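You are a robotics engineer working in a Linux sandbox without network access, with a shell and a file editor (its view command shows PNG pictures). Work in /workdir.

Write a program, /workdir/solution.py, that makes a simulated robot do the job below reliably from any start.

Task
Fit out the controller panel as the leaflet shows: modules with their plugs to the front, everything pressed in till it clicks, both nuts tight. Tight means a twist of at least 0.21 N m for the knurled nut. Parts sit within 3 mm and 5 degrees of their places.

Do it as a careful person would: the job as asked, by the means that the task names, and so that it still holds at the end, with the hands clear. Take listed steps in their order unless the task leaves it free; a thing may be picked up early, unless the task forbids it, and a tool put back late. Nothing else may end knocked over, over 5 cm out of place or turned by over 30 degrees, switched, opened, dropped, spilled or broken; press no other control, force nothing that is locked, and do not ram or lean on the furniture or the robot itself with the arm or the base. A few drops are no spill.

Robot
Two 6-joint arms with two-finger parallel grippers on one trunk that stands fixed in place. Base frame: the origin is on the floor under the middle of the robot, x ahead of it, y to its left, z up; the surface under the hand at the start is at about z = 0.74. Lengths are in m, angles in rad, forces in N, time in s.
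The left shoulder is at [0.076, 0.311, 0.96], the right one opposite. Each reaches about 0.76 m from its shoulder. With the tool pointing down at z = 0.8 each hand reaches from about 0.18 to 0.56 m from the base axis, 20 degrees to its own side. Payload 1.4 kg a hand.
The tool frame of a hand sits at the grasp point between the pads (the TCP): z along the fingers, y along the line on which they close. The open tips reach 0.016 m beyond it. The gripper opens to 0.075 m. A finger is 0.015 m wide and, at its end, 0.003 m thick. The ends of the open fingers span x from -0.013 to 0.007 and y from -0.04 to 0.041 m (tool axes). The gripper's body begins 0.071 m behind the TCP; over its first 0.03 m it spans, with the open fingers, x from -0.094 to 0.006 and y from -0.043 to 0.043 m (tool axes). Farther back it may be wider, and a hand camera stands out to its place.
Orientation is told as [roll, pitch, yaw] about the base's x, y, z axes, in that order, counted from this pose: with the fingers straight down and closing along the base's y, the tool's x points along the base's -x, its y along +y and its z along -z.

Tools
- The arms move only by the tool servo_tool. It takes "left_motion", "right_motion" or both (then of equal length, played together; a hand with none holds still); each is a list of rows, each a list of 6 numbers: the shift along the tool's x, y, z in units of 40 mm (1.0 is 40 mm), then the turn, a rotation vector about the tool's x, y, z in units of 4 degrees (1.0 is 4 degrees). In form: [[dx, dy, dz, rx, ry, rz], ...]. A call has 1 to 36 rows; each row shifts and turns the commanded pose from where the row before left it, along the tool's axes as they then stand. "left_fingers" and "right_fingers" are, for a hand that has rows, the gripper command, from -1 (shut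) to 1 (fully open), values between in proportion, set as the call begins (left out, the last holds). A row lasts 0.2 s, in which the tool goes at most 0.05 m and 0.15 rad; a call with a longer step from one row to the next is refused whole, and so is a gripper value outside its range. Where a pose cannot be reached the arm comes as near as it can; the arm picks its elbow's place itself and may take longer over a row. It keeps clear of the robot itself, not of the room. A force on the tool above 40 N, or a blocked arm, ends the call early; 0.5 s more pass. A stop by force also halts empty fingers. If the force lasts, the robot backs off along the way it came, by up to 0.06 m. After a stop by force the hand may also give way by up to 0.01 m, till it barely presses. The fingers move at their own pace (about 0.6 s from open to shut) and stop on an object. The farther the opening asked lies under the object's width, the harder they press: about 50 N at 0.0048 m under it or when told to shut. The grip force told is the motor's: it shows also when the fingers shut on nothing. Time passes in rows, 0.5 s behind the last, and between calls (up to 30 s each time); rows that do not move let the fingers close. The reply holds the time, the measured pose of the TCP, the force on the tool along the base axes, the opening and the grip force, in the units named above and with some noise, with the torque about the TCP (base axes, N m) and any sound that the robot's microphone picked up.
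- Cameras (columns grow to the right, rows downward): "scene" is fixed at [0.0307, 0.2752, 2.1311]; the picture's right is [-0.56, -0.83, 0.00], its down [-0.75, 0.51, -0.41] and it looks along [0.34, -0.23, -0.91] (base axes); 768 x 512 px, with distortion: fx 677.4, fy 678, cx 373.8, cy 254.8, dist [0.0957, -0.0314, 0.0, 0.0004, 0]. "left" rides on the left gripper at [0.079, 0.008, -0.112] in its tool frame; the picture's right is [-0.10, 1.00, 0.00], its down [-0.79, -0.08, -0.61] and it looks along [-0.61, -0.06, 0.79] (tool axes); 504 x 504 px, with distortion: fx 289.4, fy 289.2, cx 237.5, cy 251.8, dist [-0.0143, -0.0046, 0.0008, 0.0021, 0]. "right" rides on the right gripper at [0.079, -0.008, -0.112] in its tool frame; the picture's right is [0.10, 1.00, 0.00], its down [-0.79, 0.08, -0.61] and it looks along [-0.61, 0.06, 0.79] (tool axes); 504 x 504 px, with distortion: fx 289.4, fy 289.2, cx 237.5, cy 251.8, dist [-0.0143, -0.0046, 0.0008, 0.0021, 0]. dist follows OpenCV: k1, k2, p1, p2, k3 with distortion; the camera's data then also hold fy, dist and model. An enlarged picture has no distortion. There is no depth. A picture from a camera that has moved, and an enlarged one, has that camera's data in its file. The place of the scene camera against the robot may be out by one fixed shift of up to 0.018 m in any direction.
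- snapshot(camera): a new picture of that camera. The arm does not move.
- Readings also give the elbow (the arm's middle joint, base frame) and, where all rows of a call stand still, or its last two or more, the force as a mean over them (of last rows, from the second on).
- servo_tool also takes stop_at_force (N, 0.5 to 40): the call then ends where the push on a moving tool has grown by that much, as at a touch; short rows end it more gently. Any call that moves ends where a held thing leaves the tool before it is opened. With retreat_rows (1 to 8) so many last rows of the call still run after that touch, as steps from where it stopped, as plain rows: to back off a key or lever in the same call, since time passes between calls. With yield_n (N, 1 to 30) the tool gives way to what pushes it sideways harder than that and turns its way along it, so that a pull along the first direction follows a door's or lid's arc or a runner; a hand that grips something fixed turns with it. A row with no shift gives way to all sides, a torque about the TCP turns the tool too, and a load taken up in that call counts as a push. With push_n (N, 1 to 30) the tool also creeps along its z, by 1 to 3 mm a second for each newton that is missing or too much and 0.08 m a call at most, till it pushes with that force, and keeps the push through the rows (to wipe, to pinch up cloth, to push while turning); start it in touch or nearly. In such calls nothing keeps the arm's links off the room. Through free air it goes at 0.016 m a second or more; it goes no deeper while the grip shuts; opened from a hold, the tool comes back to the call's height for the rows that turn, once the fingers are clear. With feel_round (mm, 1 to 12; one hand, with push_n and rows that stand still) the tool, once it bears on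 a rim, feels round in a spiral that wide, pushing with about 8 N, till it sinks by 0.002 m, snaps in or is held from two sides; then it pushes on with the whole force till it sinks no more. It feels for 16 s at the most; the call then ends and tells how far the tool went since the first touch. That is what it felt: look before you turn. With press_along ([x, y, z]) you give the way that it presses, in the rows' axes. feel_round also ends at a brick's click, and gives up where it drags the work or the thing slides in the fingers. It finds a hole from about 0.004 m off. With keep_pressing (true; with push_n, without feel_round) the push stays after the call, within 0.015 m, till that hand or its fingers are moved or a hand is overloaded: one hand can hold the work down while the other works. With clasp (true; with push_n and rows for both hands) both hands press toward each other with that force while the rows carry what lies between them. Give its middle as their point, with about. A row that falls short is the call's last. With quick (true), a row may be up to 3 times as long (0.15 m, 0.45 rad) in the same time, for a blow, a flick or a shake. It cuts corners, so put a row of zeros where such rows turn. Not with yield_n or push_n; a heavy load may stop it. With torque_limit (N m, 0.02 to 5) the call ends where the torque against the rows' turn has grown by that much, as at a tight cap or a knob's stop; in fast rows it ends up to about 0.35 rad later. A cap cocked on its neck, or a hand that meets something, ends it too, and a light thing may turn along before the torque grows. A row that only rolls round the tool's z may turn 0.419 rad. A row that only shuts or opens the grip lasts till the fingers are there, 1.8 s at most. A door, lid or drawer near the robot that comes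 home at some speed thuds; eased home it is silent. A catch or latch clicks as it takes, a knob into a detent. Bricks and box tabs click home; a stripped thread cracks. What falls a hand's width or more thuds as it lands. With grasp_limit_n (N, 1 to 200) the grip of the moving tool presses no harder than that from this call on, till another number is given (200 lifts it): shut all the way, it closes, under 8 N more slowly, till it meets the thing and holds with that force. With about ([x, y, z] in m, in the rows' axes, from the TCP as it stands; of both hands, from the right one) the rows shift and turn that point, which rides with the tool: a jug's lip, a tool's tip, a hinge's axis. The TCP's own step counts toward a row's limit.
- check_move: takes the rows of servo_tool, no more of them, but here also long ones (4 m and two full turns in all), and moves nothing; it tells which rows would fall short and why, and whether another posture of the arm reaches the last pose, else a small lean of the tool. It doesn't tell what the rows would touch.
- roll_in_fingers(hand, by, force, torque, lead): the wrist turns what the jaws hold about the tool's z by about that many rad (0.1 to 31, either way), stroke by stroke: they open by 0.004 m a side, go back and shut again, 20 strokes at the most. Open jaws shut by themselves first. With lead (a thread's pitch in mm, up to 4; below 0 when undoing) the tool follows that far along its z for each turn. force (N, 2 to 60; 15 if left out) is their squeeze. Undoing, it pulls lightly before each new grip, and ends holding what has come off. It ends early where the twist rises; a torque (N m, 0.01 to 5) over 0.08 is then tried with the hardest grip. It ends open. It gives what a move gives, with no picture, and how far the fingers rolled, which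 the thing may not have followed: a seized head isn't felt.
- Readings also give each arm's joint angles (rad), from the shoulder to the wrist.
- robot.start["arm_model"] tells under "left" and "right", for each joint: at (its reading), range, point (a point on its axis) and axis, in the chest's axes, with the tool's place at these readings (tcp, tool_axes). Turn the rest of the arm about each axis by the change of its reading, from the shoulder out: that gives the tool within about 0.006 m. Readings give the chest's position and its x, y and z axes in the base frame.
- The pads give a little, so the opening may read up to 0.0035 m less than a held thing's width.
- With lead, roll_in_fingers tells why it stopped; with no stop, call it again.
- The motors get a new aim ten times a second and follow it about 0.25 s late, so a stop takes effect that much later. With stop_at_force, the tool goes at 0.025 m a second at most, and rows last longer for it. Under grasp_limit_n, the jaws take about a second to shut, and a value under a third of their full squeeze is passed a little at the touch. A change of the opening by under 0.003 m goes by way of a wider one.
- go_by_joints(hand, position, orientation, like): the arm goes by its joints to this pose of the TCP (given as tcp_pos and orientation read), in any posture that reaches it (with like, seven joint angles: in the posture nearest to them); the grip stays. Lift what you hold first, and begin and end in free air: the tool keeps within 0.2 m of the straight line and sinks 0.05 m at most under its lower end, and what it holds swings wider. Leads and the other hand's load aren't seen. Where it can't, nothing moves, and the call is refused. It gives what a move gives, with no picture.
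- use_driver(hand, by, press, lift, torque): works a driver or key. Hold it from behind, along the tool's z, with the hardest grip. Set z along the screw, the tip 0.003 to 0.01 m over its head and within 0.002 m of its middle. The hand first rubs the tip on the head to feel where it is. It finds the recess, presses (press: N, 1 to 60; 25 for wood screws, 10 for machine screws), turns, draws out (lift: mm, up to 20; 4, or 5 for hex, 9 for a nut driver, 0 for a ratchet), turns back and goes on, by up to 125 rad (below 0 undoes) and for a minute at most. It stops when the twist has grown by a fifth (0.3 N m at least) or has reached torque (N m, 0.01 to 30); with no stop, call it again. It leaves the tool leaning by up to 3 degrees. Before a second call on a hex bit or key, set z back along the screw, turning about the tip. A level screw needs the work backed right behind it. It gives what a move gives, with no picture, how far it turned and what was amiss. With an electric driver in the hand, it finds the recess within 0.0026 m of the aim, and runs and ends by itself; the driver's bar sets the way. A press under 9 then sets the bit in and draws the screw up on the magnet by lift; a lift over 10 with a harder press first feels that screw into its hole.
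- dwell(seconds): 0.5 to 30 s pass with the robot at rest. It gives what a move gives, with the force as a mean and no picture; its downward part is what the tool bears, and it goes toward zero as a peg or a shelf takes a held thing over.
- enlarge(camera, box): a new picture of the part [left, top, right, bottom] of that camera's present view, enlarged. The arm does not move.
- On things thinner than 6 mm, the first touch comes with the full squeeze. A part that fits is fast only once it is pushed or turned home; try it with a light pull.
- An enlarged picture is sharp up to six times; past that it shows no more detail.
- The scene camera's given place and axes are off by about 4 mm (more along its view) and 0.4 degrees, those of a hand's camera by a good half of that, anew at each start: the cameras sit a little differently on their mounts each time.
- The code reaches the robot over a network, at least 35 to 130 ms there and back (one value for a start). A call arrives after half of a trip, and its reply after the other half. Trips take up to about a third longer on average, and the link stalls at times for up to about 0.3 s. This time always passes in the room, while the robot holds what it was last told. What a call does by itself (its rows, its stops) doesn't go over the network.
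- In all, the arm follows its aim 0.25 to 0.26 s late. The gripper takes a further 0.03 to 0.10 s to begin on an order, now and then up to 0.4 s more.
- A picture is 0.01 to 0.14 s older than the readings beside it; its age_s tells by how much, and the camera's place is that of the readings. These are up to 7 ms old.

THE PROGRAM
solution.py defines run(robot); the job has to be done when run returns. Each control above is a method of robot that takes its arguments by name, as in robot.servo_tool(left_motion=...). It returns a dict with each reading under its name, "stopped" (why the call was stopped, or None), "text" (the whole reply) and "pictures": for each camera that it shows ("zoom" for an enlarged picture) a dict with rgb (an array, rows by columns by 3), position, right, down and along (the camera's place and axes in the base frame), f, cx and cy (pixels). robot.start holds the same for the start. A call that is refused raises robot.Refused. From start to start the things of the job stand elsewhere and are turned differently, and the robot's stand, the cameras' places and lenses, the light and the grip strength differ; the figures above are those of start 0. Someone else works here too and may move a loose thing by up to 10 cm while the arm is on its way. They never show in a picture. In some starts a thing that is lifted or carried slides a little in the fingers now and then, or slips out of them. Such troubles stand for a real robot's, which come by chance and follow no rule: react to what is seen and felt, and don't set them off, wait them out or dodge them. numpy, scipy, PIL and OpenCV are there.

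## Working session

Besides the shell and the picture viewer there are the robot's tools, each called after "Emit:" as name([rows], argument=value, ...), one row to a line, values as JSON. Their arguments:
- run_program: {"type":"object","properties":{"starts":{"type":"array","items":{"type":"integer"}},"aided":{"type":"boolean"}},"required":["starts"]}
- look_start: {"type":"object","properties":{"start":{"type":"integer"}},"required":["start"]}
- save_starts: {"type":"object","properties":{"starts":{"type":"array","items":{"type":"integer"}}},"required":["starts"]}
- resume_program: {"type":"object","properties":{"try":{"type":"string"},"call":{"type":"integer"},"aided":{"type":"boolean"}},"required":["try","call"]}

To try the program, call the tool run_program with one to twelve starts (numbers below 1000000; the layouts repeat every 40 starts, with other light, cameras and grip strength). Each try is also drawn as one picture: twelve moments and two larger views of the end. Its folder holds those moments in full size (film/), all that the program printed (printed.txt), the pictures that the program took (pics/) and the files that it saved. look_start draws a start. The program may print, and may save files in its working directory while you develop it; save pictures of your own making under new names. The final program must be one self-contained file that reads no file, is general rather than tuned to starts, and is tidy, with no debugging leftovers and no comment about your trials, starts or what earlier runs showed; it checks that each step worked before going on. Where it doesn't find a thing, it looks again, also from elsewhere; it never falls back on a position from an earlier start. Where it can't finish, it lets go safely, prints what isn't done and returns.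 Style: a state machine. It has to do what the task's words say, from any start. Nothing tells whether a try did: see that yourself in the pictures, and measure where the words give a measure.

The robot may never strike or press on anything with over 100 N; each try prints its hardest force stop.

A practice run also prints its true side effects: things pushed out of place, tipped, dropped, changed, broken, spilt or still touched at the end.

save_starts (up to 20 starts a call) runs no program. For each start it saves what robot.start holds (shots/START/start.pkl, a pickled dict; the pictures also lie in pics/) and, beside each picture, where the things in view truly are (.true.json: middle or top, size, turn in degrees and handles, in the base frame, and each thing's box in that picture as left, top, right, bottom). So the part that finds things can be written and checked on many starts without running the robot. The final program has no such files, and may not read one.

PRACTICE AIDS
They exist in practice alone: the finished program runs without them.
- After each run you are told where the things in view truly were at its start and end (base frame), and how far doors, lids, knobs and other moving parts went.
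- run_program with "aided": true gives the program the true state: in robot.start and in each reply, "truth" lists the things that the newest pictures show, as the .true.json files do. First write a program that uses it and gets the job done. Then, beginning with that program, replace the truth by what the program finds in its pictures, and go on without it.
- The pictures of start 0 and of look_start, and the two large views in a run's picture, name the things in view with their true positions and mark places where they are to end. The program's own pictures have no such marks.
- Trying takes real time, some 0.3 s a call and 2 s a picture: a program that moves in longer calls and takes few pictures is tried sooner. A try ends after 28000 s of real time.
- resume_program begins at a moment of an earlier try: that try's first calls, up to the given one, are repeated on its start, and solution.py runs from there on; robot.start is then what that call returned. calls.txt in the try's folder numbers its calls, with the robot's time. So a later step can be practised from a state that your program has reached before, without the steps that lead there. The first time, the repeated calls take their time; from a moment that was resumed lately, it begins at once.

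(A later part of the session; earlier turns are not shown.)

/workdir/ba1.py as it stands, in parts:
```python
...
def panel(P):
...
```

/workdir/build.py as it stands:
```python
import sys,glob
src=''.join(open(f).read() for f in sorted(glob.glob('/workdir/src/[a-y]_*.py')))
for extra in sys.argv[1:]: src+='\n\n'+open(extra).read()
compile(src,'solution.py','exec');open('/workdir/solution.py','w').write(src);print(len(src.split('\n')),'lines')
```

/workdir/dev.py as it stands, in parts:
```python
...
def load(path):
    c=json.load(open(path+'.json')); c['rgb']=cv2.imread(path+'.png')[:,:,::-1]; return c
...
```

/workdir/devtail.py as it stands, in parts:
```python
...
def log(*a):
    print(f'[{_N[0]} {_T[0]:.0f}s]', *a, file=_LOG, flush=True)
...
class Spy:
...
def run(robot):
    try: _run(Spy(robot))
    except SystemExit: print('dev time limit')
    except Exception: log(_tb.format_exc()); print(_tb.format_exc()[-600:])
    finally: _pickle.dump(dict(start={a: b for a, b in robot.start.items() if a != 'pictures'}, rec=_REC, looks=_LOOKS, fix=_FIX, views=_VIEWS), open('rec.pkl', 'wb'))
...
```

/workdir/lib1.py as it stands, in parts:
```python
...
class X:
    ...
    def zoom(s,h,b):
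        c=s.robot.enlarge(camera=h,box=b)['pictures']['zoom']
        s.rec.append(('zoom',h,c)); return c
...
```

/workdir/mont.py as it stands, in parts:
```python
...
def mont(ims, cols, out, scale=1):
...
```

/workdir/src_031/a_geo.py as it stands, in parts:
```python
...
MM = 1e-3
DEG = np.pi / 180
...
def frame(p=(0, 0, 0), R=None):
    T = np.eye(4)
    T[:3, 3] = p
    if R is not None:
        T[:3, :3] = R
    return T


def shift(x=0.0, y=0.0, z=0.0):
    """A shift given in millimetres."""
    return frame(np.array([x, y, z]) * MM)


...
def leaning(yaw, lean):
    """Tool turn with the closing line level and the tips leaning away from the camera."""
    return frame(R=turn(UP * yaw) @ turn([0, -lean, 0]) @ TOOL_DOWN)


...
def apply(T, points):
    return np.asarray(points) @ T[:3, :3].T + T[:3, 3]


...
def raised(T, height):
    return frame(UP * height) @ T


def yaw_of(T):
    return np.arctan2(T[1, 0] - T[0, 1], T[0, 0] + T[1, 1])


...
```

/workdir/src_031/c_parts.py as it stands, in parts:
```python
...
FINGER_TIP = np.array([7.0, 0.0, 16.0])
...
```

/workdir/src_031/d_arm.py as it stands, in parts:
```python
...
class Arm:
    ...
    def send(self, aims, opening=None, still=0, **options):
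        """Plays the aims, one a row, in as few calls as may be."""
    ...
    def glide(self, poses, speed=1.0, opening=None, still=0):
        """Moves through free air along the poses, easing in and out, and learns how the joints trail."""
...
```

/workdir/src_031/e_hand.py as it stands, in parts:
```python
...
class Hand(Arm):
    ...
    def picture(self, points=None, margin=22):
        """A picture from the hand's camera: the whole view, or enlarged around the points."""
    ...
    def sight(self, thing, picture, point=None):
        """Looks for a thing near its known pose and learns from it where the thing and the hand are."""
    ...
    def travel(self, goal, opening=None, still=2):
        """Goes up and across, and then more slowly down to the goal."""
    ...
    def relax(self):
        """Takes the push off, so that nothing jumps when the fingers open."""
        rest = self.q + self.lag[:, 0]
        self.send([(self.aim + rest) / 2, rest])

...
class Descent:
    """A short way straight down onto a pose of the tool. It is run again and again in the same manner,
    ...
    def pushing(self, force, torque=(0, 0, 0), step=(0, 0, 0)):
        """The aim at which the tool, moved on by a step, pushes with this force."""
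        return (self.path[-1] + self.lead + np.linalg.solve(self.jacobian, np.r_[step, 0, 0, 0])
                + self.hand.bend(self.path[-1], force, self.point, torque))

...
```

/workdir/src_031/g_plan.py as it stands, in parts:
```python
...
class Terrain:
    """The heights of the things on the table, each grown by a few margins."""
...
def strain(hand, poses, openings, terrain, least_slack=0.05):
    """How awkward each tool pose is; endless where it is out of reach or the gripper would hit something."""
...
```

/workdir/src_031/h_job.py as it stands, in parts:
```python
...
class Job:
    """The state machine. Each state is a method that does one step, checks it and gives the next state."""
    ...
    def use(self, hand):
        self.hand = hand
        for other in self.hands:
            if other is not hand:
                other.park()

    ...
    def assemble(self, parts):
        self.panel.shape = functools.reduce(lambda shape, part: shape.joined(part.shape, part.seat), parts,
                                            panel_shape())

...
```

```bash
cd /workdir; cat dev.py; sed -n '/^class Picture/,/^def search/p' src/b_vis.py | head -380
```

```text
import json, pickle, glob, os, time, sys
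_src=''.join(open(f).read() for f in sorted(glob.glob('/workdir/src/[a-y]_*.py')))
exec(compile(_src,'ALL','exec'))
open('/workdir/v/ALL.py','w').write(_src)
from mont import mont
np.set_printoptions(precision=2,suppress=True,linewidth=200)
def load(path):
    c=json.load(open(path+'.json')); c['rgb']=cv2.imread(path+'.png')[:,:,::-1]; return c
def overlay(pic,items,scale=1,gain=1.0):
    im=np.clip(255*(pic.rgb[:,:,::-1]/255)**gain,0,255).astype(np.uint8).copy()
    if scale!=1: im=cv2.resize(im,None,fx=scale,fy=scale,interpolation=cv2.INTER_CUBIC)
    for it in items:
        shape,pose=it[:2]; others=it[2] if len(it)>2 else ()
        o=Outline(pic,shape,pose,others)
        if not len(o): continue
        o.measure(3,1.0); m,w=o.match(pose,1.8)
        for p,ww in zip(o.pixels,w):
            cv2.circle(im,tuple((((p+.5)*scale-.5)*16).round().astype(int).tolist()),14,(0,255,255) if ww>.3 else (255,0,255),-1,cv2.LINE_AA,4)
    return im
def pr(T): return np.r_[T[:3,3]*1e3,turn_of(T[:3,:3])/DEG]
def mmdeg(v): return np.r_[v[:3]*1e3,v[3:]/DEG]
def firmness(*a): return np.linalg.inv(doubt_of(*a))
class Picture:
    """A camera picture with its lens and its pose; a coarser grain widens the search for edges in it."""

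    def __init__(self, shot, pose=None, grain=1.0):
        self.rgb = np.asarray(shot["rgb"], np.float32)
        self.grain = grain
        axes = np.array([shot["right"], shot["down"], shot["along"]], float).T
        self.pose = frame(shot["position"], Rotation.from_matrix(axes).as_matrix()) if pose is None else pose
        self.focal = np.array([shot["f"], shot.get("fy", shot["f"])], float)
        self.centre = np.array([shot["cx"], shot["cy"]], float)
        self.dist = np.array(shot.get("dist", np.zeros(5)), float)
        self.size = np.array(self.rgb.shape[1::-1])

    @property
    def eye(self):
        return self.pose[:3, 3]

    def project(self, points):
        """Pixels of the points; those behind the camera land far outside."""
        local = (np.asarray(points) - self.eye) @ self.pose[:3, :3]
        xy = local[..., :2] / np.maximum(local[..., 2:], 1e-3)
        x, y = xy[..., 0], xy[..., 1]
        r2 = np.minimum(x * x + y * y, 1.8)
        k1, k2, p1, p2, k3 = self.dist
        gain = 1 + r2 * (k1 + r2 * (k2 + r2 * k3))
        x0, y0 = np.clip(x, -1.3, 1.3), np.clip(y, -1.3, 1.3)
        bent = np.stack([x * gain + 2 * p1 * x0 * y0 + p2 * (r2 + 2 * x0 * x0),
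                         y * gain + 2 * p2 * x0 * y0 + p1 * (r2 + 2 * y0 * y0)], -1)
        return np.where(local[..., 2:] > 0.01, bent * self.focal + self.centre, -1e4)

    def rays(self, pixels):
        matrix = np.array([[self.focal[0], 0, self.centre[0]], [0, self.focal[1], self.centre[1]], [0, 0, 1]])
        xy = cv2.undistortPoints(np.asarray(pixels, float).reshape(-1, 1, 2), matrix, self.dist)[:, 0]
        return unit(np.c_[xy, np.ones(len(xy))] @ self.pose[:3, :3].T)

    def inside(self, pixels, margin=3):
        return ((pixels > margin) & (pixels < self.size - 1 - margin)).all(-1)

    def sample(self, pixels, image=None):
        flat = np.asarray(pixels, np.float32).reshape(-1, 2)
        count = len(flat)
        flat = np.vstack([flat, np.zeros((-count % 1024 or (count == 0) * 1024, 2), np.float32)])
        image = self.rgb if image is None else image
        out = cv2.remap(image, flat.reshape(-1, 1024, 2), None, cv2.INTER_LINEAR, borderMode=cv2.BORDER_REPLICATE)
        return out.reshape((-1,) + image.shape[2:])[:count].reshape(np.shape(pixels)[:-1] + image.shape[2:])


def likeness(seen, colour):
    """How well (0 to 1) a seen colour fits a paint under unknown shading.
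    A mirror may show any colour, and brass may glare white."""
    colour = np.asarray(colour, np.float32)
    shade = np.clip((seen * colour).sum(-1) / ((colour * colour).sum(-1) + 1), 0.3, 1.45)
    miss = np.linalg.norm(seen - shade[..., None] * colour, axis=-1)
    fit = np.where(colour.any(-1), 1 / (1 + (miss / (14 + 0.17 * np.linalg.norm(seen, axis=-1))) ** 4), 0.7)
    return np.maximum(fit, ramp(seen[..., :2].min(-1), 180, 225) * (colour == PAINT["brass"]).all(-1))


class Outline:
    """Points along those edges of a shape that a picture should show. Upright faces of metal mirror the mat."""

    def __init__(self, picture, shape, pose, others=(), spacing=7.0, limit=700):
        self.picture = picture
        table = shape.table
        eye = apply(inv(pose), picture.eye)
        sight = unit(eye - (table[:, :3] + table[:, 3:6]) / 2)
        facing = np.c_[(table[:, 6:9] * sight).sum(1), (table[:, 9:12] * sight).sum(1)]
        rim = (facing.max(1) > 0) & (facing.min(1) <= 0)
        crease = (facing.min(1) > 0.08) & (table[:, 16] > 0)
        ends = picture.project(apply(pose, table[:, :6].reshape(-1, 2, 3)))
        length = np.minimum(np.linalg.norm(ends[:, 1] - ends[:, 0], axis=1), 1500)
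        counts = np.where(rim | crease, np.maximum(np.round(length / spacing - 0.3), length > 2.5), 0).astype(int)
        edge = np.repeat(np.arange(len(table)), counts)
        share = (np.arange(len(edge)) - np.repeat(np.cumsum(counts) - counts, counts) + 0.7) / (counts[edge] + 0.4)
        points = self.points_on(table, edge, share, rim[edge], eye)
        keep = np.flatnonzero(picture.inside(picture.project(apply(pose, points)), 4))
        keep = keep[np.linspace(0, len(keep) - 1, min(len(keep), 2 * limit)).astype(int)]
        near = points[keep] + unit(eye - points[keep]) * (0.4 * MM + 3 * table[edge[keep], 15:16])
        shown = ~shape.hides(eye, near, -0.05 * MM)
        for other, other_pose, slack in others:
            back = inv(other_pose)
            shown &= ~other.hides(apply(back, picture.eye), apply(back @ pose, near), slack)
        keep = keep[shown]
        keep = keep[np.linspace(0, len(keep) - 1, min(len(keep), limit)).astype(int)]
        self.edge, self.rim, self.points = edge[keep], rim[edge[keep]], points[keep]
        row = table[self.edge]
        upright = np.maximum(row[:, 6:9] @ pose[2, :3], row[:, 9:12] @ pose[2, :3]) < 0.6
        metal = (row[:, None, 12:15] == [PAINT["tin"], PAINT["brass"]]).all(2).any(1)
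        self.colour = row[:, 12:15] * ~(upright & metal)[:, None]
        self.trust = np.where((self.rim | (row[:, 15] == 0)) & self.colour.any(1), 1.0, 0.4)
        self.span = np.minimum(length[self.edge] / np.maximum(counts[self.edge], 1), spacing)
        along = unit(row[:, 3:6] - row[:, :3])
        self.pixels = picture.project(apply(pose, self.points))
        self.along = unit(picture.project(apply(pose, self.points + along * 1e-4)) - self.pixels)
        self.normal = self.along[:, ::-1] * [1, -1]
        outward = np.where(self.rim[:, None], row[:, 6:9] + row[:, 9:12], np.cross(along, row[:, 6:9]))
        side = ((picture.project(apply(pose, self.points + outward * 1e-4)) - self.pixels) * self.normal).sum(1)
        self.normal *= np.where(side < 0, -1, 1)[:, None]

    @staticmethod
    def points_on(table, edge, share, rim, eye):
        row = table[edge]
        points = row[:, :3] + (row[:, 3:6] - row[:, :3]) * share[:, None]
        corner = row[:, 6:9] + row[:, 9:12]
        grazed = unit(np.cross(row[:, 3:6] - row[:, :3], points - eye))
        grazed *= np.sign((grazed * corner).sum(1))[:, None]
        return points + row[:, 15:16] * (np.where(rim[:, None], grazed, unit(corner)) - corner)

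    def __len__(self):
        return len(self.points)

    def measure(self, reach, blur):
        """Finds up to three colour steps across the outline at each point."""
        steps = np.arange(-reach - 5, reach + 6)
        slide = np.linspace(-0.4, 0.4, 5)[None, :, None] * self.span[:, None, None] * self.along[:, None, :]
        grid = (self.pixels[:, None, :] + slide)[:, None] + steps[None, :, None, None] * self.normal[:, None, None, :]
        profile = self.picture.sample(grid).mean(2)
        slope = np.linalg.norm(ndimage.gaussian_filter1d(profile, blur, axis=1, order=1), axis=2)
        level = ndimage.gaussian_filter1d(np.linalg.norm(profile, axis=2), 2.5, axis=1)
        contrast = slope / (level + 90)
        strength = contrast ** 2 / (contrast ** 2 + 0.012 ** 2) * (0.55 + np.minimum(contrast / 0.2, 0.45))
        strength *= np.roll(likeness(profile, self.colour[:, None, :]), 3, axis=1)
        peak = (slope >= np.roll(slope, 1, 1)) & (slope > np.roll(slope, -1, 1)) & (np.abs(steps) <= reach)
        strength *= peak & self.picture.inside(grid[:, :, 2], 1)
        best = np.argsort(-strength, axis=1)[:, :3].clip(1, len(steps) - 2)
        before, at, after = (np.take_along_axis(slope, best + k, 1) for k in (-1, 0, 1))
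        fine = np.clip(0.5 * (before - after) / np.minimum(before - 2 * at + after, -1e-6), -0.5, 0.5)
        self.offsets = steps[best] + fine
        self.strength = np.take_along_axis(strength, best, 1)

    def match(self, pose, width):
        """Each point's miss (px) to its likeliest colour step, and that step's weight."""
        moved = ((self.picture.project(apply(pose, self.points)) - self.pixels) * self.normal).sum(1)
        miss = self.offsets - moved[:, None]
        weight = self.strength / (1 + (miss / width) ** 2) ** 2
        best = weight.argmax(1)[:, None]
        return np.take_along_axis(miss, best, 1)[:, 0], np.take_along_axis(weight, best, 1)[:, 0]

    def slopes(self, pose, pivot):
        """How each point moves across the outline (px) as the pose is nudged."""
        points = apply(pose, self.points)
        here = self.picture.project(points)
        by_shift = np.stack([((self.picture.project(points + d) - here) * self.normal).sum(1)
                             for d in np.eye(3) * 1e-5], 1) / 1e-5
        return np.c_[by_shift, np.cross(points - pivot, by_shift)]


class Fit:
    """A pose found in pictures: with the share of its outline that was met, and its uncertainty."""

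    def __init__(self, pose, score=0.0, count=0, doubt=None):
        self.pose, self.score, self.count, self.doubt = pose, score, count, doubt


def doubt_of(shifts, turns, axes=None):
    """The covariance of a pose that is good to so many mm and degrees along the given axes."""
    sigma = np.r_[np.broadcast_to(shifts, 3) * MM, np.broadcast_to(turns, 3) * DEG]
    both = np.kron(np.eye(2), np.eye(3) if axes is None else axes)
    return both @ np.diag(sigma ** 2) @ both.T


def fit_pose(pictures, shape, start, doubt, others=(), reaches=(10, 5, 3), guess=None, pivot=None):
    """Draws a shape's edges onto the colour steps of the pictures, held near a guess with this doubt."""
    prior = np.linalg.inv(doubt)
    guess = start if guess is None else guess
    anchor = np.zeros(3) if pivot is None else apply(inv(guess), pivot)
    pose = start
    for reach in reaches:
        outlines = [o for o in (Outline(p, shape, pose, others) for p in pictures) if len(o)]
        if sum(map(len, outlines)) < 12:
            return Fit(pose)
        for outline in outlines:
            outline.measure(round(reach * outline.picture.grain), 1.0 if reach < 8 else 1.3)
        for width in np.geomspace(0.8 * reach, max(1.0, 0.2 * reach), 6):
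            centre = apply(pose, anchor)
            away = np.r_[apply(guess, anchor) - centre, gap(pose, guess)[3:]]
            normal, pull = prior.copy(), prior @ away
            for outline in outlines:
                miss, weight = outline.match(pose, width * outline.picture.grain)
                slopes = outline.slopes(pose, centre)
                weighted = slopes.T * (weight * outline.trust / (1.0 + 0.5 * width ** 2) / outline.picture.grain)
                normal += weighted @ slopes
                pull += weighted @ miss
            pose = nudged(pose, np.linalg.solve(normal, pull), centre)
    met = np.concatenate([np.minimum(o.match(pose, 1.8 * o.picture.grain)[1] / 0.45, 1) * o.trust for o in outlines])
    score = met.sum() / sum(o.trust.sum() for o in outlines)
    return Fit(pose, score, len(met), np.linalg.inv(normal))


def sweep(picture, shape, guess, doubt, pivot, others):
    """Slides a guess across the picture as far as the doubt allows; gives the three poses that match best."""
    outline = Outline(picture, shape, guess, others, limit=200)
    if len(outline) < 12:
        return []
    root = np.linalg.cholesky(doubt)
    points = apply(guess, outline.points)
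    moves = np.array([picture.project(apply(nudged(np.eye(4), 0.1 * step, pivot), points)) - outline.pixels
                      for step in root.T]) / 0.1
    drift = moves.mean(1)
    _, sizes, ways = np.linalg.svd((moves - drift[:, None]).reshape(6, -1).T, full_matrices=False)
    radius = np.clip(3 * np.linalg.norm(drift, 2), 5, 70)
    count = min(3, int(sizes[0] / np.sqrt(len(points)) / max(1.5, radius / 15)))
    follow = root @ np.linalg.pinv(drift.T)
    warp = root @ ways[0] - follow @ drift.T @ ways[0]
    scale = max(1.0, radius / 22)
    smooth = cv2.GaussianBlur(picture.rgb, (0, 0), 1.1 * scale)
    level = np.linalg.norm(smooth, axis=2)[..., None] + 90
    dx, dy = (cv2.Sobel(smooth, cv2.CV_32F, *d, scale=scale / 8) / level for d in ((1, 0), (0, 1)))
    tensor = np.dstack([(dx * dx).sum(2), (dx * dy).sum(2), (dy * dy).sum(2)])
    ticks = np.arange(-radius, radius + 0.1, 1.5 * scale)
    slides = np.stack(np.meshgrid(ticks, ticks), -1)
    paints, found = {}, []
    for share in np.linspace(-2, 2, 2 * count + 1) if count else [0]:
        pose = nudged(guess, share * warp, pivot)
        outline = Outline(picture, shape, pose, others, limit=200)
        if len(outline) < 12:
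            continue
        spots = outline.pixels + slides[:, :, None, :]
        nx, ny = outline.normal.T
        t = picture.sample(spots, tensor)
        across = t[..., 0] * nx * nx + 2 * t[..., 1] * nx * ny + t[..., 2] * ny * ny
        vote = np.maximum(3 * across - 2 * (t[..., 0] + t[..., 2]), 0)
        vote = np.sqrt(vote / (vote + 0.035 ** 2)) * picture.inside(spots, 0)
        for colour in np.unique(outline.colour, axis=0):
            if tuple(colour) not in paints:
                paints[tuple(colour)] = likeness(smooth, colour).astype(np.float32)
            own = (outline.colour == colour).all(1)
            inner = spots[:, :, own] - outline.normal[own] * (1.5 + 1.5 * scale)
            vote[:, :, own] *= picture.sample(inner, paints[tuple(colour)])
        score = (vote * outline.trust).sum(2) / (outline.trust.sum() + 8)
        for row, column in np.argwhere((score == ndimage.maximum_filter(score, 7)) & (score > 0.6 * score.max())):
            found.append((score[row, column], nudged(pose, follow @ slides[row, column], pivot)))
    return [pose for _, pose in sorted(found, key=lambda entry: -entry[0])[:3]]


def find_pose(pictures, shape, guess, doubt, pivot, others=(), good=0.8):
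    """Fits a shape at the guess and, unless that is plainly right, wherever else the doubt lets it be."""
    def merit(fit):
        miss = gap_at(guess, fit.pose, pivot)
        return fit.score - 0.01 * np.clip(miss @ np.linalg.solve(doubt, miss) - 8, 0, 25)

    fits = [fit_pose(pictures, shape, guess, doubt, others, pivot=pivot)]
    if fits[0].score < good:
        fits += [fit_pose(pictures, shape, start, doubt, others, (12, 7, 4, 3), guess, pivot)
                 for start in sweep(pictures[0], shape, guess, doubt, pivot, others)]
    return max(fits, key=merit)
```

```bash
cd /workdir; cat src/e_hand.py | sed -n 1,235p
```

```text
# ---------------------------------------------------------------- the hands

CLEAR_Z = TABLE_Z + 0.125
SEEN, PLAIN = 0.55, 0.75
ASLANT = 15 * DEG


class Hand(Arm):
    """An arm with its gripper and its camera, among the things on the table."""

    def __init__(self, robot, side, things):
        super().__init__(robot, side)
        self.things = things
        self.way = 1 if side == "left" else -1
        self.lens = Picture(robot.start["pictures"][side])
        self.mount = inv(self.chain.pose(self.q)) @ self.lens.pose
        self.load = self.hold = None
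        self.parked = False

    # ------------------------------------------------------------ seeing

    def picture(self, points=None, margin=22):
        """A picture from the hand's camera: the whole view, or enlarged around the points."""
        if points is None:
            return Picture(self.robot.snapshot(camera=self.side)["pictures"][self.side], self.pose @ self.mount)
        self.lens.pose = self.pose @ self.mount
        pixels = self.lens.project(points)
        low, high = pixels.min(0) - margin, pixels.max(0) + margin
        side = np.clip((high - low).max(), 110, self.lens.size.min())
        return self.enlarged(np.clip((low + high - side) / 2, 0, self.lens.size - side), side)

    def enlarged(self, corner, side):
        reply = self.robot.enlarge(camera=self.side, box=[int(v) for v in np.r_[corner, corner + side]])
        return Picture(reply["pictures"]["zoom"], self.pose @ self.mount, np.sqrt(self.lens.size.min() / side))

    def sharp_pictures(self):
        """Enlarged pictures of the half of the view that the gripper leaves free."""
        side = 0.52 * self.lens.size[0]
        return [self.enlarged(np.array([left, 0]), side) for left in (0, self.lens.size[0] - side)]

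    def close_up(self, part, *poses):
        return self.picture(np.vstack([apply(pose, part.shape.corners) for pose in poses]), 40)

    def calibrate(self):
        """Finds how the camera truly sits on the hand from its view of the fingers."""
        doubt = doubt_of(2.5, 0.25)
        for opening in (FULL_OPENING, 30):
            self.grip(opening)
            edges = finger_edges(self.opening * MM)
            picture = self.picture(apply(self.pose, edges.table[:, :3]), 10)
            picture.pose = self.mount
            fit = find_pose([picture], edges, np.eye(4), doubt, picture.eye, good=1)
            if fit.score > SEEN:
                self.mount, doubt = inv(fit.pose) @ self.mount, fit.doubt + doubt_of(0.2, 0.02)

    def in_front(self, thing, error):
        """What may hide a part of the thing from the camera, to which the table seems moved by an error."""
        pose = self.pose
        others = [(gripper_shape(round(self.opening), False), pose, 0.6 * MM)]
        for other in self.things:
            if other is self.load and other is not thing:
                others.append((other.shape, pose @ self.hold, 0.8 * MM))
            elif other is not thing and other.pose is not None:
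                others.append((other.shape, error @ other.pose, min(3 * MM, np.sqrt(other.doubt[0, 0])) - 0.2 * MM))
        return others

    def find(self, thing, picture, guess, doubt, point, error=np.eye(4)):
        picture.pose = self.pose @ self.mount
        return find_pose([picture], thing.shape, guess, doubt, point, self.in_front(thing, error))

    def sight(self, thing, picture, point=None):
        """Looks for a thing near its known pose and learns from it where the thing and the hand are."""
        point = thing.pose[:3, 3] if point is None else point
        doubt = self.doubt_at(point) + thing.doubt
        fit = self.find(thing, picture, thing.pose, doubt, point)
        if fit.score < SEEN and not thing.loose:
            fit = self.find(thing, picture, thing.pose, 6 * doubt, point)
        if fit.score < SEEN:
            return False
        miss = gap_at(thing.pose, fit.pose, point)
        surprise = miss @ np.linalg.solve(doubt + fit.doubt, miss) / 25
        if surprise > 1 and thing.loose:
            thing.doubt = thing.doubt + np.outer(miss, miss)
        elif surprise > 1:
            self.doubt[:6, :6] += np.diag([2e-3, 3e-3, 3e-3, 9e-3, 6e-3, 6e-3]) ** 2 * min(surprise, 6)
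        self.correct(thing, fit, point)
        return True

    def other_way_up(self, part, picture, pose):
        """A pose with the part another way up or round, if one fits the picture plainly better than this one."""
        picture.pose = self.pose @ self.mount
        middle = apply(pose, part.shape.solids[0][2].mean(0))
        fits = [fit_pose([picture], part.shape, pose @ flip, doubt_of(6, 3), self.in_front(part, np.eye(4)),
                         (14, 8, 4, 3), pivot=middle) for flip in lookalikes(part.kind)]
        merits = [fit.count * (fit.score - SEEN) for fit in fits]
        best = fits[np.argmax(merits)]
        return best.pose if max(merits) > merits[0] + 12 and best.score > PLAIN else None

    def sight_closely(self, part, picture):
        """Sights a part in a close picture, and makes sure which way up and which way round it lies."""
        seen = self.sight(part, picture)
        other = self.other_way_up(part, picture, part.pose)
        if other is not None:
            part.lies(other, doubt_of(2, 2))
        return seen or other is not None

    def sight_load(self, picture, slide, twist, error=np.eye(4), least=SEEN, rises=(0,)):
        """Finds how the load lies in the fingers, where it may have slid by so many mm and degrees.
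        Where the opening is no wider than the load, its sides lie flat on the pads."""
        body = self.load.shape.solids[0][2]
        axis = self.hold[:3, np.abs(self.hold[1, :3]).argmax()]
        squaring = turn_between(axis * np.sign(axis[1]), np.eye(3)[1])
        flat = nudged(self.hold, np.r_[0, 0, 0, squaring], np.zeros(3))
        sides = apply(flat, body)[:, 1]
        pose = self.pose
        if self.opening < np.ptp(sides) / MM + 0.3 and (np.linalg.norm(squaring) < ASLANT or self.load.kind is not BAR):
            hold = frame((0, -sides.mean(), 0)) @ flat
            doubt = doubt_of((slide, 0.6, slide), (0.7, twist, 0.7), pose[:3, :3])
        else:
            hold, doubt = self.hold, doubt_of((slide, 1.5, slide), 2 * twist, pose[:3, :3])
        fit = max((self.find(self.load, picture, raised(pose @ hold, rise * MM), doubt, pose[:3, 3], error)
                   for rise in rises), key=lambda fit: fit.score)
        if fit.score > least:
            self.hold = inv(pose) @ fit.pose
        return fit.score > least

    def search_load(self, picture, slide):
        """Finds the load in the fingers, also where it has slid far. The bar may have rolled, too."""
        if self.load.kind is not BAR:
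            return self.sight_load(picture, slide, slide) or self.sight_load(picture, 8, 15)
        if self.sight_load(picture, slide, slide, least=PLAIN):
            return True
        rolled = self.other_way_up(self.load, picture, self.pose @ self.hold)
        if rolled is not None:
            self.hold = inv(self.pose) @ rolled
        return rolled is not None or self.sight_load(picture, 8, 15, rises=(-5, 0, 5, 10))

    @property
    def holds_firmly(self):
        """Whether the load lies squarely and deep enough in the fingers."""
        lowest = apply(inv(self.hold), PAD * MM)[:, 2].min()
        return self.load.kind is not BAR or abs(self.hold[1, 2]) < ASLANT and lowest < (BAR.height - 4.5) * MM

    def load_in_place(self):
        """Where the load is against the panel, from one close picture; None if the picture doesn't show it."""
        part, panel = self.load, self.load.panel
        picture = self.close_up(part, self.pose @ self.hold, part.goal)
        fit = self.find(panel, picture, panel.pose, doubt_of(2, 0.6), part.goal[:3, 3])
        if fit.score < 0.75 * SEEN:
            return None
        error = fit.pose @ inv(panel.pose)
        if not self.sight_load(picture, 1, 1, error):
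            self.sight_load(picture, 5, 8, error, 0.72)
        return inv(error) @ self.pose @ self.hold

    # ------------------------------------------------------------ moving

    def send(self, aims, opening=None, still=0, **options):
        self.parked = False
        super().send(aims, opening, still, **options)
        if self.load and ("left the tool" in self.stop or self.opening < 4):
            self.load = None
            raise Trouble("the part slipped out of the fingers")
        if self.stop:
            raise (Blocked if "blocked" in self.stop else Trouble)(self.stop)

    def grip(self, opening, **options):
        self.send(self.aim, opening, still=1, **options)

    def lift(self, height):
        self.glide([raised(self.pose, height * MM)], 0.4)

    def hoist(self, goal):
        """Goes up to a pose; False where the load is stuck and doesn't come along."""
        least = self.pose[2, 3] + 10 * MM
        try:
            self.glide([goal], 0.5)
        except Trouble:
            if not self.load or self.pose[2, 3] > least:
                raise
            return False
        return True

    def aloft(self, pose):
        """The pose, raised as far as needed for the gripper and its load to pass over all parts,
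        and leaning farther where the arm would be too stretched up there."""
        points = gripper_shape(round(self.opening)).corners
        if self.load:
            points = np.vstack([points, apply(self.hold, self.load.shape.corners)])
        inward = unit(np.cross(UP, self.chain.points[0] - pose[:3, 3]))
        for lean in range(0, 31, 3):
            high = nudged(pose, np.r_[0, 0, 0, inward * lean * DEG])
            high = raised(high, max(0.0, CLEAR_Z - apply(high, points)[:, 2].min()))
            if self.postures(high)[2] > self.chain.straight + 0.35:
                break
        return high

    def travel(self, goal, opening=None, still=2):
        """Goes up and across, and then more slowly down to the goal."""
        self.adrift |= self.rows > 400 and not self.load
        first, last = self.aloft(self.pose), self.aloft(goal)
        ends = self.solve(np.array([first, last]))
        across = [self.aloft(self.pose_at(q, self.sense)) for q in np.linspace(*ends, 7)[1:-1]]
        if last[2, 3] - goal[2, 3] < 15 * MM:
            self.glide([first] + across + [last, goal], opening=opening, still=still)
        else:
            self.glide([first] + across + [last], opening=opening)
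            self.glide([goal], 0.6, still=still)

    def park(self):
        """Swings out to the side, where the arm hides nothing from the scene camera."""
        if not self.parked:
            self.travel(frame((0.07, 0.5 * self.way, 0.94)) @ leaning(1.5 * self.way, 0), still=0)
            self.parked = True

    def look_at(self, point):
        """Goes to where the camera looks down on a point of the table as steeply as it can; gives its picture."""
        outward = unit(point - self.chain.points[0, :2])
        poses = []
        for slant in np.arange(14, 61, 2) * DEG:
            tool = leaning(np.arctan2(outward[1], outward[0]), slant - 15 * DEG)
            eye = np.r_[point, TABLE_Z + 0.03] + 0.36 * np.r_[-np.sin(slant) * outward, np.cos(slant)]
            poses.append(frame(eye - tool[:3, :3] @ self.mount[:3, 3]) @ tool)
        self.travel(poses[np.argmax(np.minimum(self.slack(np.array(poses)), 0.15))], FULL_OPENING, still=3)
        return self.picture()

    def relax(self):
        """Takes the push off, so that nothing jumps when the fingers open."""
        rest = self.q + self.lag[:, 0]
        self.send([(self.aim + rest) / 2, rest])

    def release(self, margin, step=(0, 0, 0)):
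        """Opens the fingers by so many mm, while the tool gives way by a step."""
```

```bash
cd /workdir; cat > q21.py <<'EOF'
import sys,glob,json,os,numpy as np,cv2
def proj(j,P):
    d=np.array(P)-j['position'];z=d@j['along']
    return np.stack([j['cx']+j['f']*(d@j['right'])/z,j['cy']+j['f']*(d@j['down'])/z],-1),z
d=sys.argv[1];P=eval(sys.argv[2]);out=[]
for f in sorted(glob.glob(f'runs/{d}/pics/*zoom.json'),key=lambda f:int(os.path.basename(f).split('_')[0])):
    j=json.load(open(f));uv,z=proj(j,P)
    if .05<z<.26 and 60<uv[0]<444 and 60<uv[1]<444: out.append(os.path.basename(f).split('_')[0])
print(' '.join(out))
EOF
python q21.py 032_start38 '(.617,-.032,.785)'; python q21.py 032_start35 '(.617,.061,.785)'; cat mont.py; sed -n 1,12p runs/032_start38/calls.txt
```

```text
175 178 184 187 189 194 210 212 214 218 220 226 241 243 245 250 252 254 256 258 260 266 369 372 374 379 394 396 403 780 782 784
087 089 095 112 114 116 121 123 125 127 133 149 151 153 158 160 162 164 166 172 265 271 273 275 280 285 301 303 309 324 331 755 897 901 904 908 912 915 919 922 925 928 931 934 937 940 944 947 950 953 957 961 965 969
import cv2, numpy as np, sys
def mont(ims, cols, out, scale=1):
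    ims=[cv2.imread(i) if isinstance(i,str) else i for i in ims]
    h=max(i.shape[0] for i in ims); w=max(i.shape[1] for i in ims)
    rows=(len(ims)+cols-1)//cols
    M=np.zeros((rows*h,cols*w,3),np.uint8)
    for k,i in enumerate(ims):
        M[(k//cols)*h:(k//cols)*h+i.shape[0],(k%cols)*w:(k%cols)*w+i.shape[1]]=i
    if scale!=1: M=cv2.resize(M,None,fx=scale,fy=scale,interpolation=cv2.INTER_AREA if scale<1 else cv2.INTER_CUBIC)
    cv2.imwrite(out,M)
if __name__=='__main__':
    mont(sys.argv[4:],int(sys.argv[2]),sys.argv[1],float(sys.argv[3]))
1 3.6 s servo_tool
2 7.3 s servo_tool
3 7.4 s snapshot
4 7.5 s enlarge
5 7.7 s enlarge
6 7.9 s enlarge
7 8.1 s enlarge
8 8.2 s enlarge
9 8.3 s enlarge
10 10.6 s servo_tool
11 10.7 s enlarge
12 12.1 s servo_tool
```

```bash
cd /workdir; cat > m2.py <<'EOF'
import sys,glob,cv2
from mont import mont
d=sys.argv[1];ims=[]
for n in sys.argv[3:]:
    f=glob.glob(f'runs/{d}/pics/{n}_*.png')[0];im=cv2.imread(f);cv2.putText(im,n,(5,25),0,.9,(255,0,255),2);ims.append(im)
mont(ims,int(sys.argv[2]),'v/a.png',0.8)
EOF
python m2.py 032_start38 4 250 252 254 256 258 260 266 379 396 403 780 784
```

```text
(no output)
```

View /workdir/v/a.png

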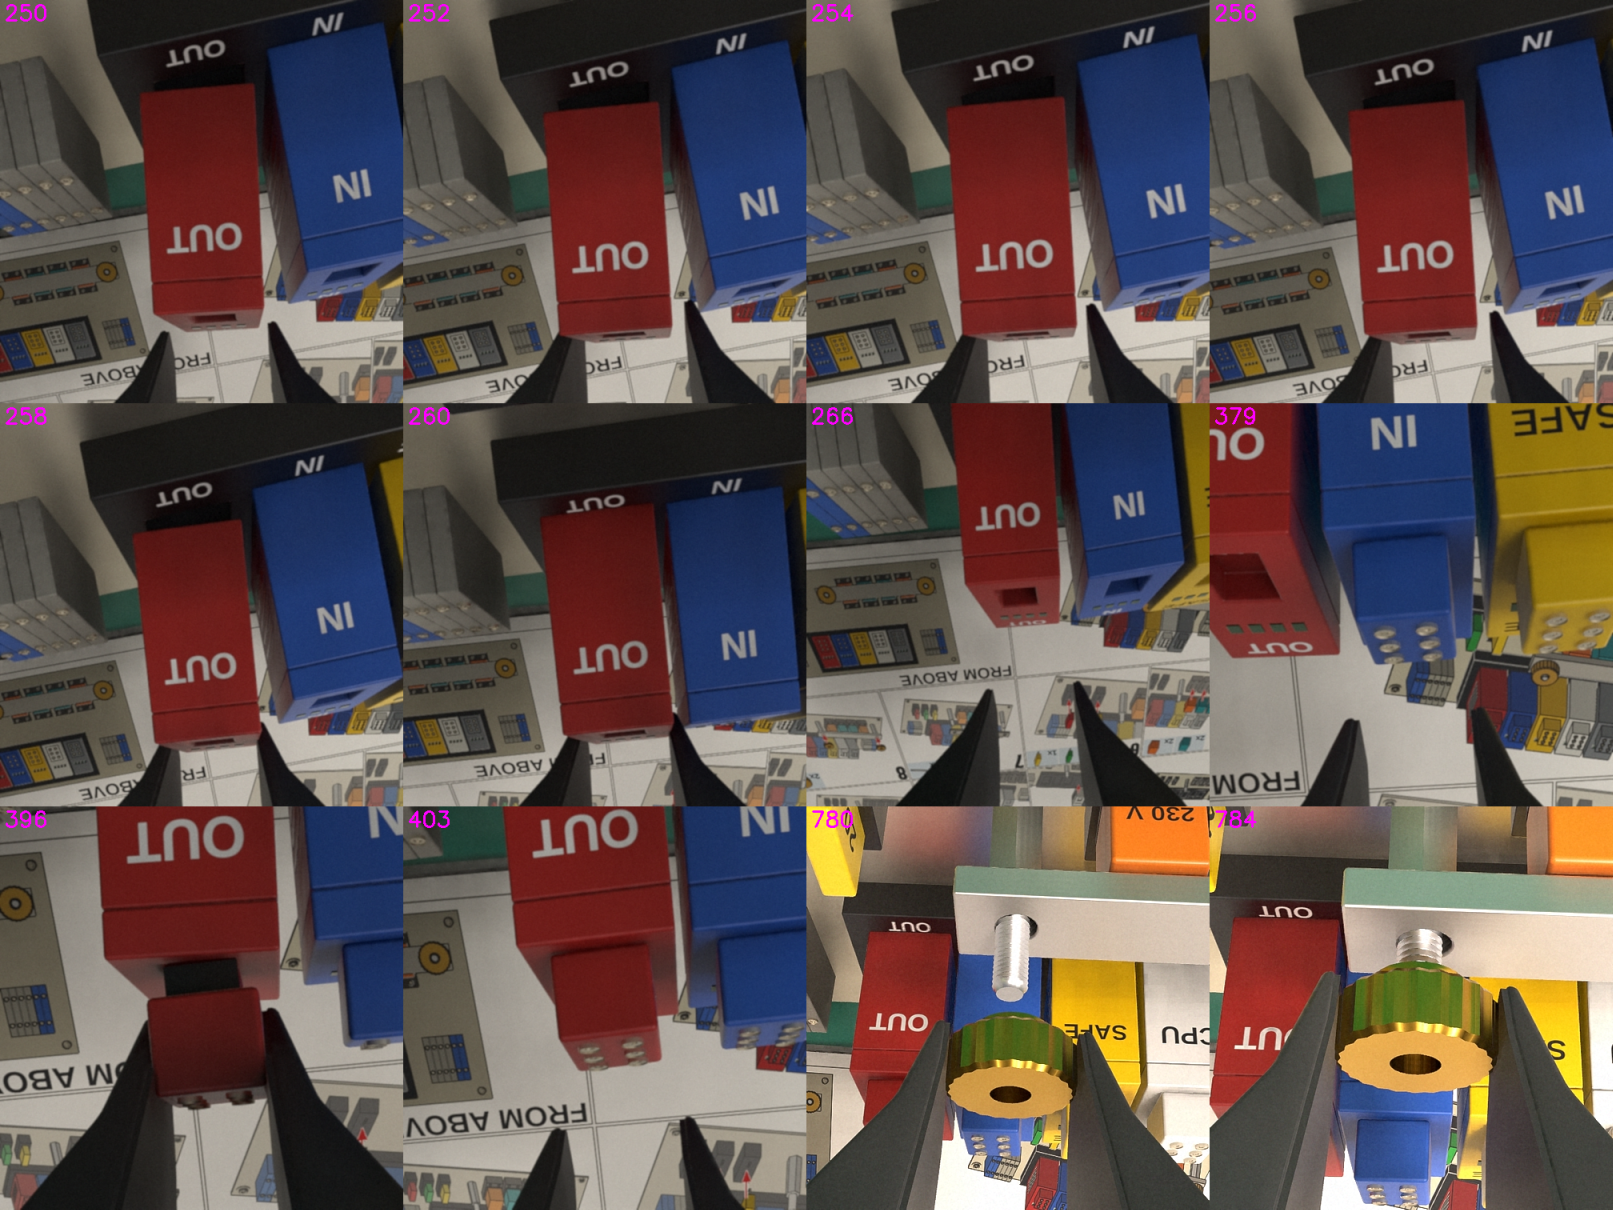

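```bash
cd /workdir; cat plan.py; grep -c . starts.py; head -c 300 starts.py; echo; python - <<'EOF'
exec(open('/workdir/starts.py').read()); print(sorted(_STARTS))
EOF
sed -n 150,200p devtail.py; sed -n '/    def bend/,/^    def [a-z]*(/p' src/d_arm.py; sed -n 235,250p src/e_hand.py; cat fake.py | head -60
```

```text
_PLAN = {9: [17]}; _TOSS = set(_PLAN); _DROPS = set(); _SEED = 3
_BLIND = set(); _BLACK = set()
1
_STARTS = {0: [0.0307, 0.2752, 2.1311], 1: [0.0615, 0.8863, 1.78], 2: [0.2545, -0.5245, 1.6951], 3: [0.2145, 0.0134, 1.8436], 4: [0.3161, 0.5757, 1.6531], 5: [0.2686, 0.6819, 1.5719], 6: [0.0708, -0.489, 1.6395], 7: [0.276, -0.2013, 1.8475], 8: [0.3165, 0.712, 1.5427], 9: [0.1974, 0.1722, 1.8273], 1
[0, 1, 2, 3, 4, 5, 6, 7, 8, 9, 10, 11, 12, 13, 14, 15, 16, 17, 18, 19, 40, 41, 42, 43, 44, 45, 46, 47, 48, 49, 50, 51, 52, 53, 54, 55, 56, 57, 58, 59, 80, 81, 82, 83, 84, 85, 86, 87, 88, 89, 90, 91, 92, 93, 94, 95, 96, 97, 98, 99, 160, 161, 162, 163, 164, 165, 166, 167, 168, 169, 170, 171, 172, 173, 174, 175, 176, 177, 178, 179]
            _DROPPED.add(id(self.load)); n = max(1, int(len(aims) * (rng.uniform(.4, 1) if state == 'pick' else rng.uniform(.15, .6))))
            Arm.send(self, aims[:n]); log('    DROP', self.load.name, state, pr(self.pose @ self.hold))
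            Arm.send(self, aims[n - 1], self.opening + 3.5, still=1)
            return _hsend(self, aims[n - 1], 0, still=3)
    return _hsend(self, aims, opening, still, **k)
Hand.send = _ds
# ---- toss practice: every part that is ready to go to its seat is dropped again somewhere
_TOSS = globals().get('_TOSS', set()); _TOSSED = [0]
_carry = Job.carry
def _toss(self):
    nxt = _carry(self); n = _start_number(self.robot)
    if n not in _TOSS or nxt != self.hover: return nxt
    h, part = self.hand, self.part; _TOSSED[0] += 1; rng = np.random.default_rng(n * 1000 + _TOSSED[0] + _SEED)
    log('    TOSS-OK', part.name, dict(self.tries)); self.tries.clear(); self.failures.clear(); self.tugs.clear()
    want = rng.choice([0, 90, 90, 130]) * (part.kind is NUT); best = None; here = h.pose
    near = [t for t in self.fixtures + [self.panel] if t.pose is not None and t.pose[1, 3] * h.way > -.1]
    for k in range(400):
        xy = np.array([rng.uniform(.42, .7), h.way * rng.uniform(.15, .38)])
        if part.kind is MODULE and rng.random() < .7:
            t = near[rng.integers(len(near))]; xy = apply(t.pose, t.shape.skin[rng.integers(len(t.shape.skin))])[:2] + rng.normal(0, .012, 2)
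            if xy[1] * h.way < .14: continue
        out = xy - h.chain.points[0, :2]
        T = frame((*xy, TABLE_Z + rng.uniform(.13, .16) if part.kind is MODULE else TABLE_Z + rng.uniform(.05, .13))) @ leaning(np.arctan2(out[1], out[0]) + rng.uniform(-.6, .6), rng.uniform(-50, 65) * DEG if want else np.arctan2(-here[2, 0], -here[2, 2]) + rng.normal(0, .1))
        if want: T = T @ yawed(rng.uniform(-1.5, 1.5))
        if not np.isfinite(strain(h, T[None], 45, self.planner.terrain))[0] or h.slack(T) < .15: continue
        c = abs(tilt_of(T @ h.hold) / DEG - want) * (want > 0)
        if best is None or c < best[0]: best = c, T
    h.travel(best[1]); log('    DROP', part.name, pr(h.pose @ h.hold), 'tilt', round(tilt_of(h.pose @ h.hold) / DEG))
    Arm.send(h, h.aim, h.opening + 3.5, still=1)
    if len(self.waiting) > 1 and part.kind is MODULE: self.waiting.append(self.waiting.pop(0))
    _hsend(h, h.aim, 0, still=3)
_toss.__name__ = 'carry'; Job.carry = _toss
# ---- scene camera that doesn't show the panel, or nothing at all
_sv0 = Job.scene_view
def _svb(self):
    view = _sv0(self); n = _start_number(self.robot)
    if n in globals().get('_BLACK', ()) or n in globals().get('_BLIND', ()) and self.panel.pose is None: view.rgb[:] = 0; view.tints[:] = 0
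    return view
Job.scene_view = _svb
    def bend(self, q, force, point, torque=(0, 0, 0)):
        """How far the aim must lie beyond a posture for the tool to push with this force at a point."""
        return self.chain.jacobian(q, point).T @ np.r_[force, torque] / STIFFNESS

    def aims_for(self, postures):
        """Aims that lead the joints through the postures, each ahead by its joint's friction."""
        rest, width = self.lag.T
        lead = np.clip((self.aim - self.q - rest) / width, -1, 1)
        aims, last = [], self.q
        for q in postures:
            lead = np.clip(lead + (q - last) / 3e-3, -1, 1)
            aims.append(q + rest + width * lead)
            last = q
        return np.array(aims)

    def send(self, aims, opening=None, still=0, **options):
        """Opens the fingers by so many mm, while the tool gives way by a step."""
        self.load = None
        posture = self.q + np.linalg.solve(self.chain.jacobian(self.q, self.pose[:3, 3]), np.r_[step, 0, 0, 0])
        self.send(self.aims_for([posture]) if np.any(step) else self.aim, self.opening + margin, still=1)


class Descent:
    """A short way straight down onto a pose of the tool. It is run again and again in the same manner,
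    so that the joints' friction errs alike each time and the miss that was seen can be taken out."""

    SPOTS = np.mgrid[-16:17, -16:17].transpose(1, 2, 0) * 0.25 * MM

    def __init__(self, hand, goal, point):
        self.hand, self.point = hand, point
        self.path = hand.solve(np.array([raised(goal, height * MM) for height in (14, 10, 6, 2, -2)]))
        self.jacobian = hand.chain.jacobian(self.path[-1], point)
"""A crude stand-in robot (no physics, start pictures only) to catch programming errors before a real try."""
import pickle,json,sys,os,numpy as np,copy
os.makedirs('/tmp/fake',exist_ok=True)
d=pickle.load(open('/workdir/shots/0/start.pkl','rb'));d['truth']=json.load(open('/workdir/shots/0/pics/000_scene.true.json'))['things']
g={};exec(compile(open('/workdir/solution.py').read().replace("open('log.txt'","open('/tmp/fake/log.txt'"),'solution.py','exec'),g);os.chdir('/tmp/fake')
from scipy.spatial.transform import Rotation as Rot
class Robot:
    class Refused(Exception): pass
    def __init__(s):
        s.start=d;s.r={k:v for k,v in d.items()};s.A={h:g['Arm'](s,h) for h in ('left','right')};s.T={h:a.chain.pose(a.q) for h,a in s.A.items()}
    def reply(s,p={}):
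        s.r['left_finger_force']=s.r['right_finger_force']=50;s.r['pictures']=p;s.r['text']='';return dict(s.r)
    def servo_tool(s,**k):
        for h,a in s.A.items():
            rows=k.get(h+'_motion',[]);assert len(rows)<=36
            for r in rows:
                r=np.array(r);assert np.linalg.norm(r[:3])*.04<=.05 and np.linalg.norm(r[3:])*4*np.pi/180<=.15
                s.T[h]=s.T[h]@g['frame'](r[:3]*.04,g['turn'](r[3:]*4*np.pi/180));s.r['t']+=.2
            a.q=a.chain.inverse(s.T[h])
            if rows and a.chain.slack(a.q)<-.1: print('unreachable',h,a.chain.slack(a.q))
            s.r[h+'_tcp_pos']=s.T[h][:3,3];s.r[h+'_orientation']=Rot.from_matrix(s.T[h][:3,:3]@g['TOOL_DOWN']).as_euler('xyz');s.r[h+'_joint angles']=np.insert(a.q,2,0)
            if h+'_fingers' in k: s.r[h+'_opening']=max(.0375*(k[h+'_fingers']+1),J[0].move.width*1e-3 if J[0].move else 0)
        s.r['t']+=.6
        return s.reply()
    def go_by_joints(s,**k): return s.reply()
    def snapshot(s,camera): return s.reply({camera:dict(d['pictures'][camera])})
    def enlarge(s,camera,box): return s.reply({'zoom':dict(d['pictures'][camera])})
g['SEEN']=-1
_f=g['_find']
def ff(pictures,shape,guess,doubt,pivot,others=(),**k):
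    if len(sys.argv)>1:_f(pictures,shape,guess,doubt,pivot,others,**k)
    return g['Fit'](guess,1,100,doubt*.1)
g['_find']=ff
_s=g['_search'];g['_search']=lambda views,*a: _s(views[-1:],*a) if len(views)>1 else (g['Fit'](None),None)
J=[];_ji=g['Job'].__init__
def ji(s,r): _ji(s,r);J.append(s)
g['Job'].__init__=ji
Robot.enlarge=lambda s,camera,box: s.reply({'zoom':dict(d['pictures'][camera])})
_p=g['Descent'].press
def pp(s,*a,**k): _p(s,*a,**k);(s.hand.sounds.append("snap") if a[0]>10 else 0);s.hand.send(s.path[-1]+(s.path[-1]-s.path[-2])*(1 if a[0]>10 or J[0].part.kind.name=="module" else 4))
g['Descent'].press=pp
_r=g['Descent'].run
def rr(s,*a,**k): _r(s,*a,**k);s.hand.send(s.path[-1]+(s.path[-1]-s.path[-2])*(2 if J[0].part.kind.name=='nut' else 4 if J[0].part.kind.name=='bar' else 0))
g['Descent'].run=rr
g['run'](Robot());print(os.popen('tail -3 /tmp/fake/log.txt').read())
```

```bash
cd /workdir; cat > plan.py <<'EOF'
_PLAN = {n: list(range(10)) for n in (None, 0)}; _TOSS = set(); _DROPS = set(); _SEED = 3
_BLIND = set(); _BLACK = set()
EOF
cat > truthlog.py <<'EOF'
# ---- true poses of modules and plugs on the panel (aided practice)
_TRUE = {}
def _walk(o):
    if isinstance(o, dict):
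        if 'centre' in o and 'name' in o: yield o
        else:
            for v in o.values(): yield from _walk(v)
    elif isinstance(o, (list, tuple)):
        for v in o: yield from _walk(v)
_ga = Spy.__getattr__
def _gt(s, name):
    inner = _ga(s, name)
    def call(**k):
        r = inner(**k)
        for t in _walk(r.get('truth', ())):
            c = np.array(t['centre'], float); plug = 'plug' in t['name'] and 'relay' not in t['name']
            if not (plug or 'module' in t['name']): continue
            i = int(round((0.092 - c[1]) / 0.031))
            off = (c - (0.605 if plug else 0.617, 0.092 - 0.031 * i, 0.816 if plug else 0.779)) * 1e3
            if 0 <= i < 5 and np.abs(off).max() < 8:
                key = ('plug' if plug else 'module') + str(i); val = (tuple(off.round(1).tolist()), t.get('yaw'), t.get('tilt'), t.get('foot_top_z'))
                if _TRUE.get(key) != val: _TRUE[key] = val; log('    TRUE', key, *val)
        return r
    return call
Spy.__getattr__ = _gt
EOF
cat > exp1.py <<'EOF'
def _nudge(job, part, spot, force, side, label, opening=7):
    top = apply(part.goal, np.r_[spot, part.kind.height] * MM); hand = job.hands[0]
    tools = [leaning(yaw_of(job.panel.pose) + yaw * DEG, lean * DEG) for yaw in range(-30, 31, 15) for lean in range(10, 61, 5)]
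    poses = np.array([frame(top) @ shift(*-apply(tool, FINGER_TIP)) @ tool for tool in tools])
    job.assemble([p for p in job.done if p is not part]); terrain = Terrain(job.things); job.assemble(job.done)
    costs = strain(hand, raised(poses, 2 * MM), opening, terrain) + 3 * poses[:, 2, 2] + np.abs(poses[:, 0, 1])
    if not np.isfinite(costs).any(): return log('NUDGE impossible', label)
    pose = poses[np.argmin(costs)]; job.use(hand)
    hand.travel(raised(pose, 16 * MM), opening); hand.sight(job.panel, hand.picture(), top)
    d = Descent(hand, pose, top); hand.sounds.clear(); d.run()
    log('NUDGE', label, part.name, spot, force, side, 'lean', round(np.degrees(np.arccos(-pose[2, 2]))))
    aims = [d.pushing((*np.multiply(side, g), -4 - (force - 4) * f)) for f, g in ((.3, 0), (.6, .2), (1, .5), (1, 1), (.92, 1), (1, 1), (1, .6), (.7, .2), (.3, 0), (0, 0))]
    with contextlib.suppress(Blocked): hand.send(aims)
    hand.picture(); log('   lifted off')
    hand.relax(); hand.glide([raised(hand.pose, 20 * MM)], 0.4); hand.picture()
_fin1 = Job.finish
def _exp(self):
    if not self.waiting and not getattr(self, 'tested', 0):
        self.tested = 1; P = self.parts
        for args in [(P[9], (0, 0), 16, (0, 0), 'a'), (P[9], (0, 0), 12, (4, 0), 'b'), (P[9], (0, 0), 10, (-5, 0), 'c'), (P[4], (19, 0), 16, (0, 0), 'd'),
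                     (P[9], (0, 0), 12, (4, 0), 'e'), (P[6], (0, 0), 16, (0, 0), 'f'), (P[6], (0, 0), 10, (0, 4), 'g'), (P[6], (0, 0), 10, (0, -4), 'h'), (P[6], (0, 0), 16, (0, 0), 'i')]:
            with contextlib.suppress(Trouble): _nudge(self, *args)
    return _fin1(self)
_exp.__name__ = 'finish'; Job.finish = _exp
EOF
python build.py starts.py plan.py devtail.py truthlog.py exp1.py; timeout 400 python fake.py; grep -n "NUDGE\|Traceback" /tmp/fake/log.txt
```

```text
3069 lines
The panel is fitted out.
[470 550s] NUDGE i white plug (0, 0) 16 (0, 0) lean 40
[472 552s]    lifted off
[475 555s] == finish red plug

473:[389 451s] NUDGE a red plug (0, 0) 16 (0, 0) lean 50
476:[399 463s] NUDGE b red plug (0, 0) 12 (4, 0) lean 50
479:[409 476s] NUDGE c red plug (0, 0) 10 (-5, 0) lean 50
482:[420 488s] NUDGE d red module (19, 0) 16 (0, 0) lean 50
485:[430 501s] NUDGE e red plug (0, 0) 12 (4, 0) lean 50
488:[440 513s] NUDGE f white plug (0, 0) 16 (0, 0) lean 40
491:[450 525s] NUDGE g white plug (0, 0) 10 (0, 4) lean 40
494:[460 537s] NUDGE h white plug (0, 0) 10 (0, -4) lean 40
497:[470 550s] NUDGE i white plug (0, 0) 16 (0, 0) lean 40
```

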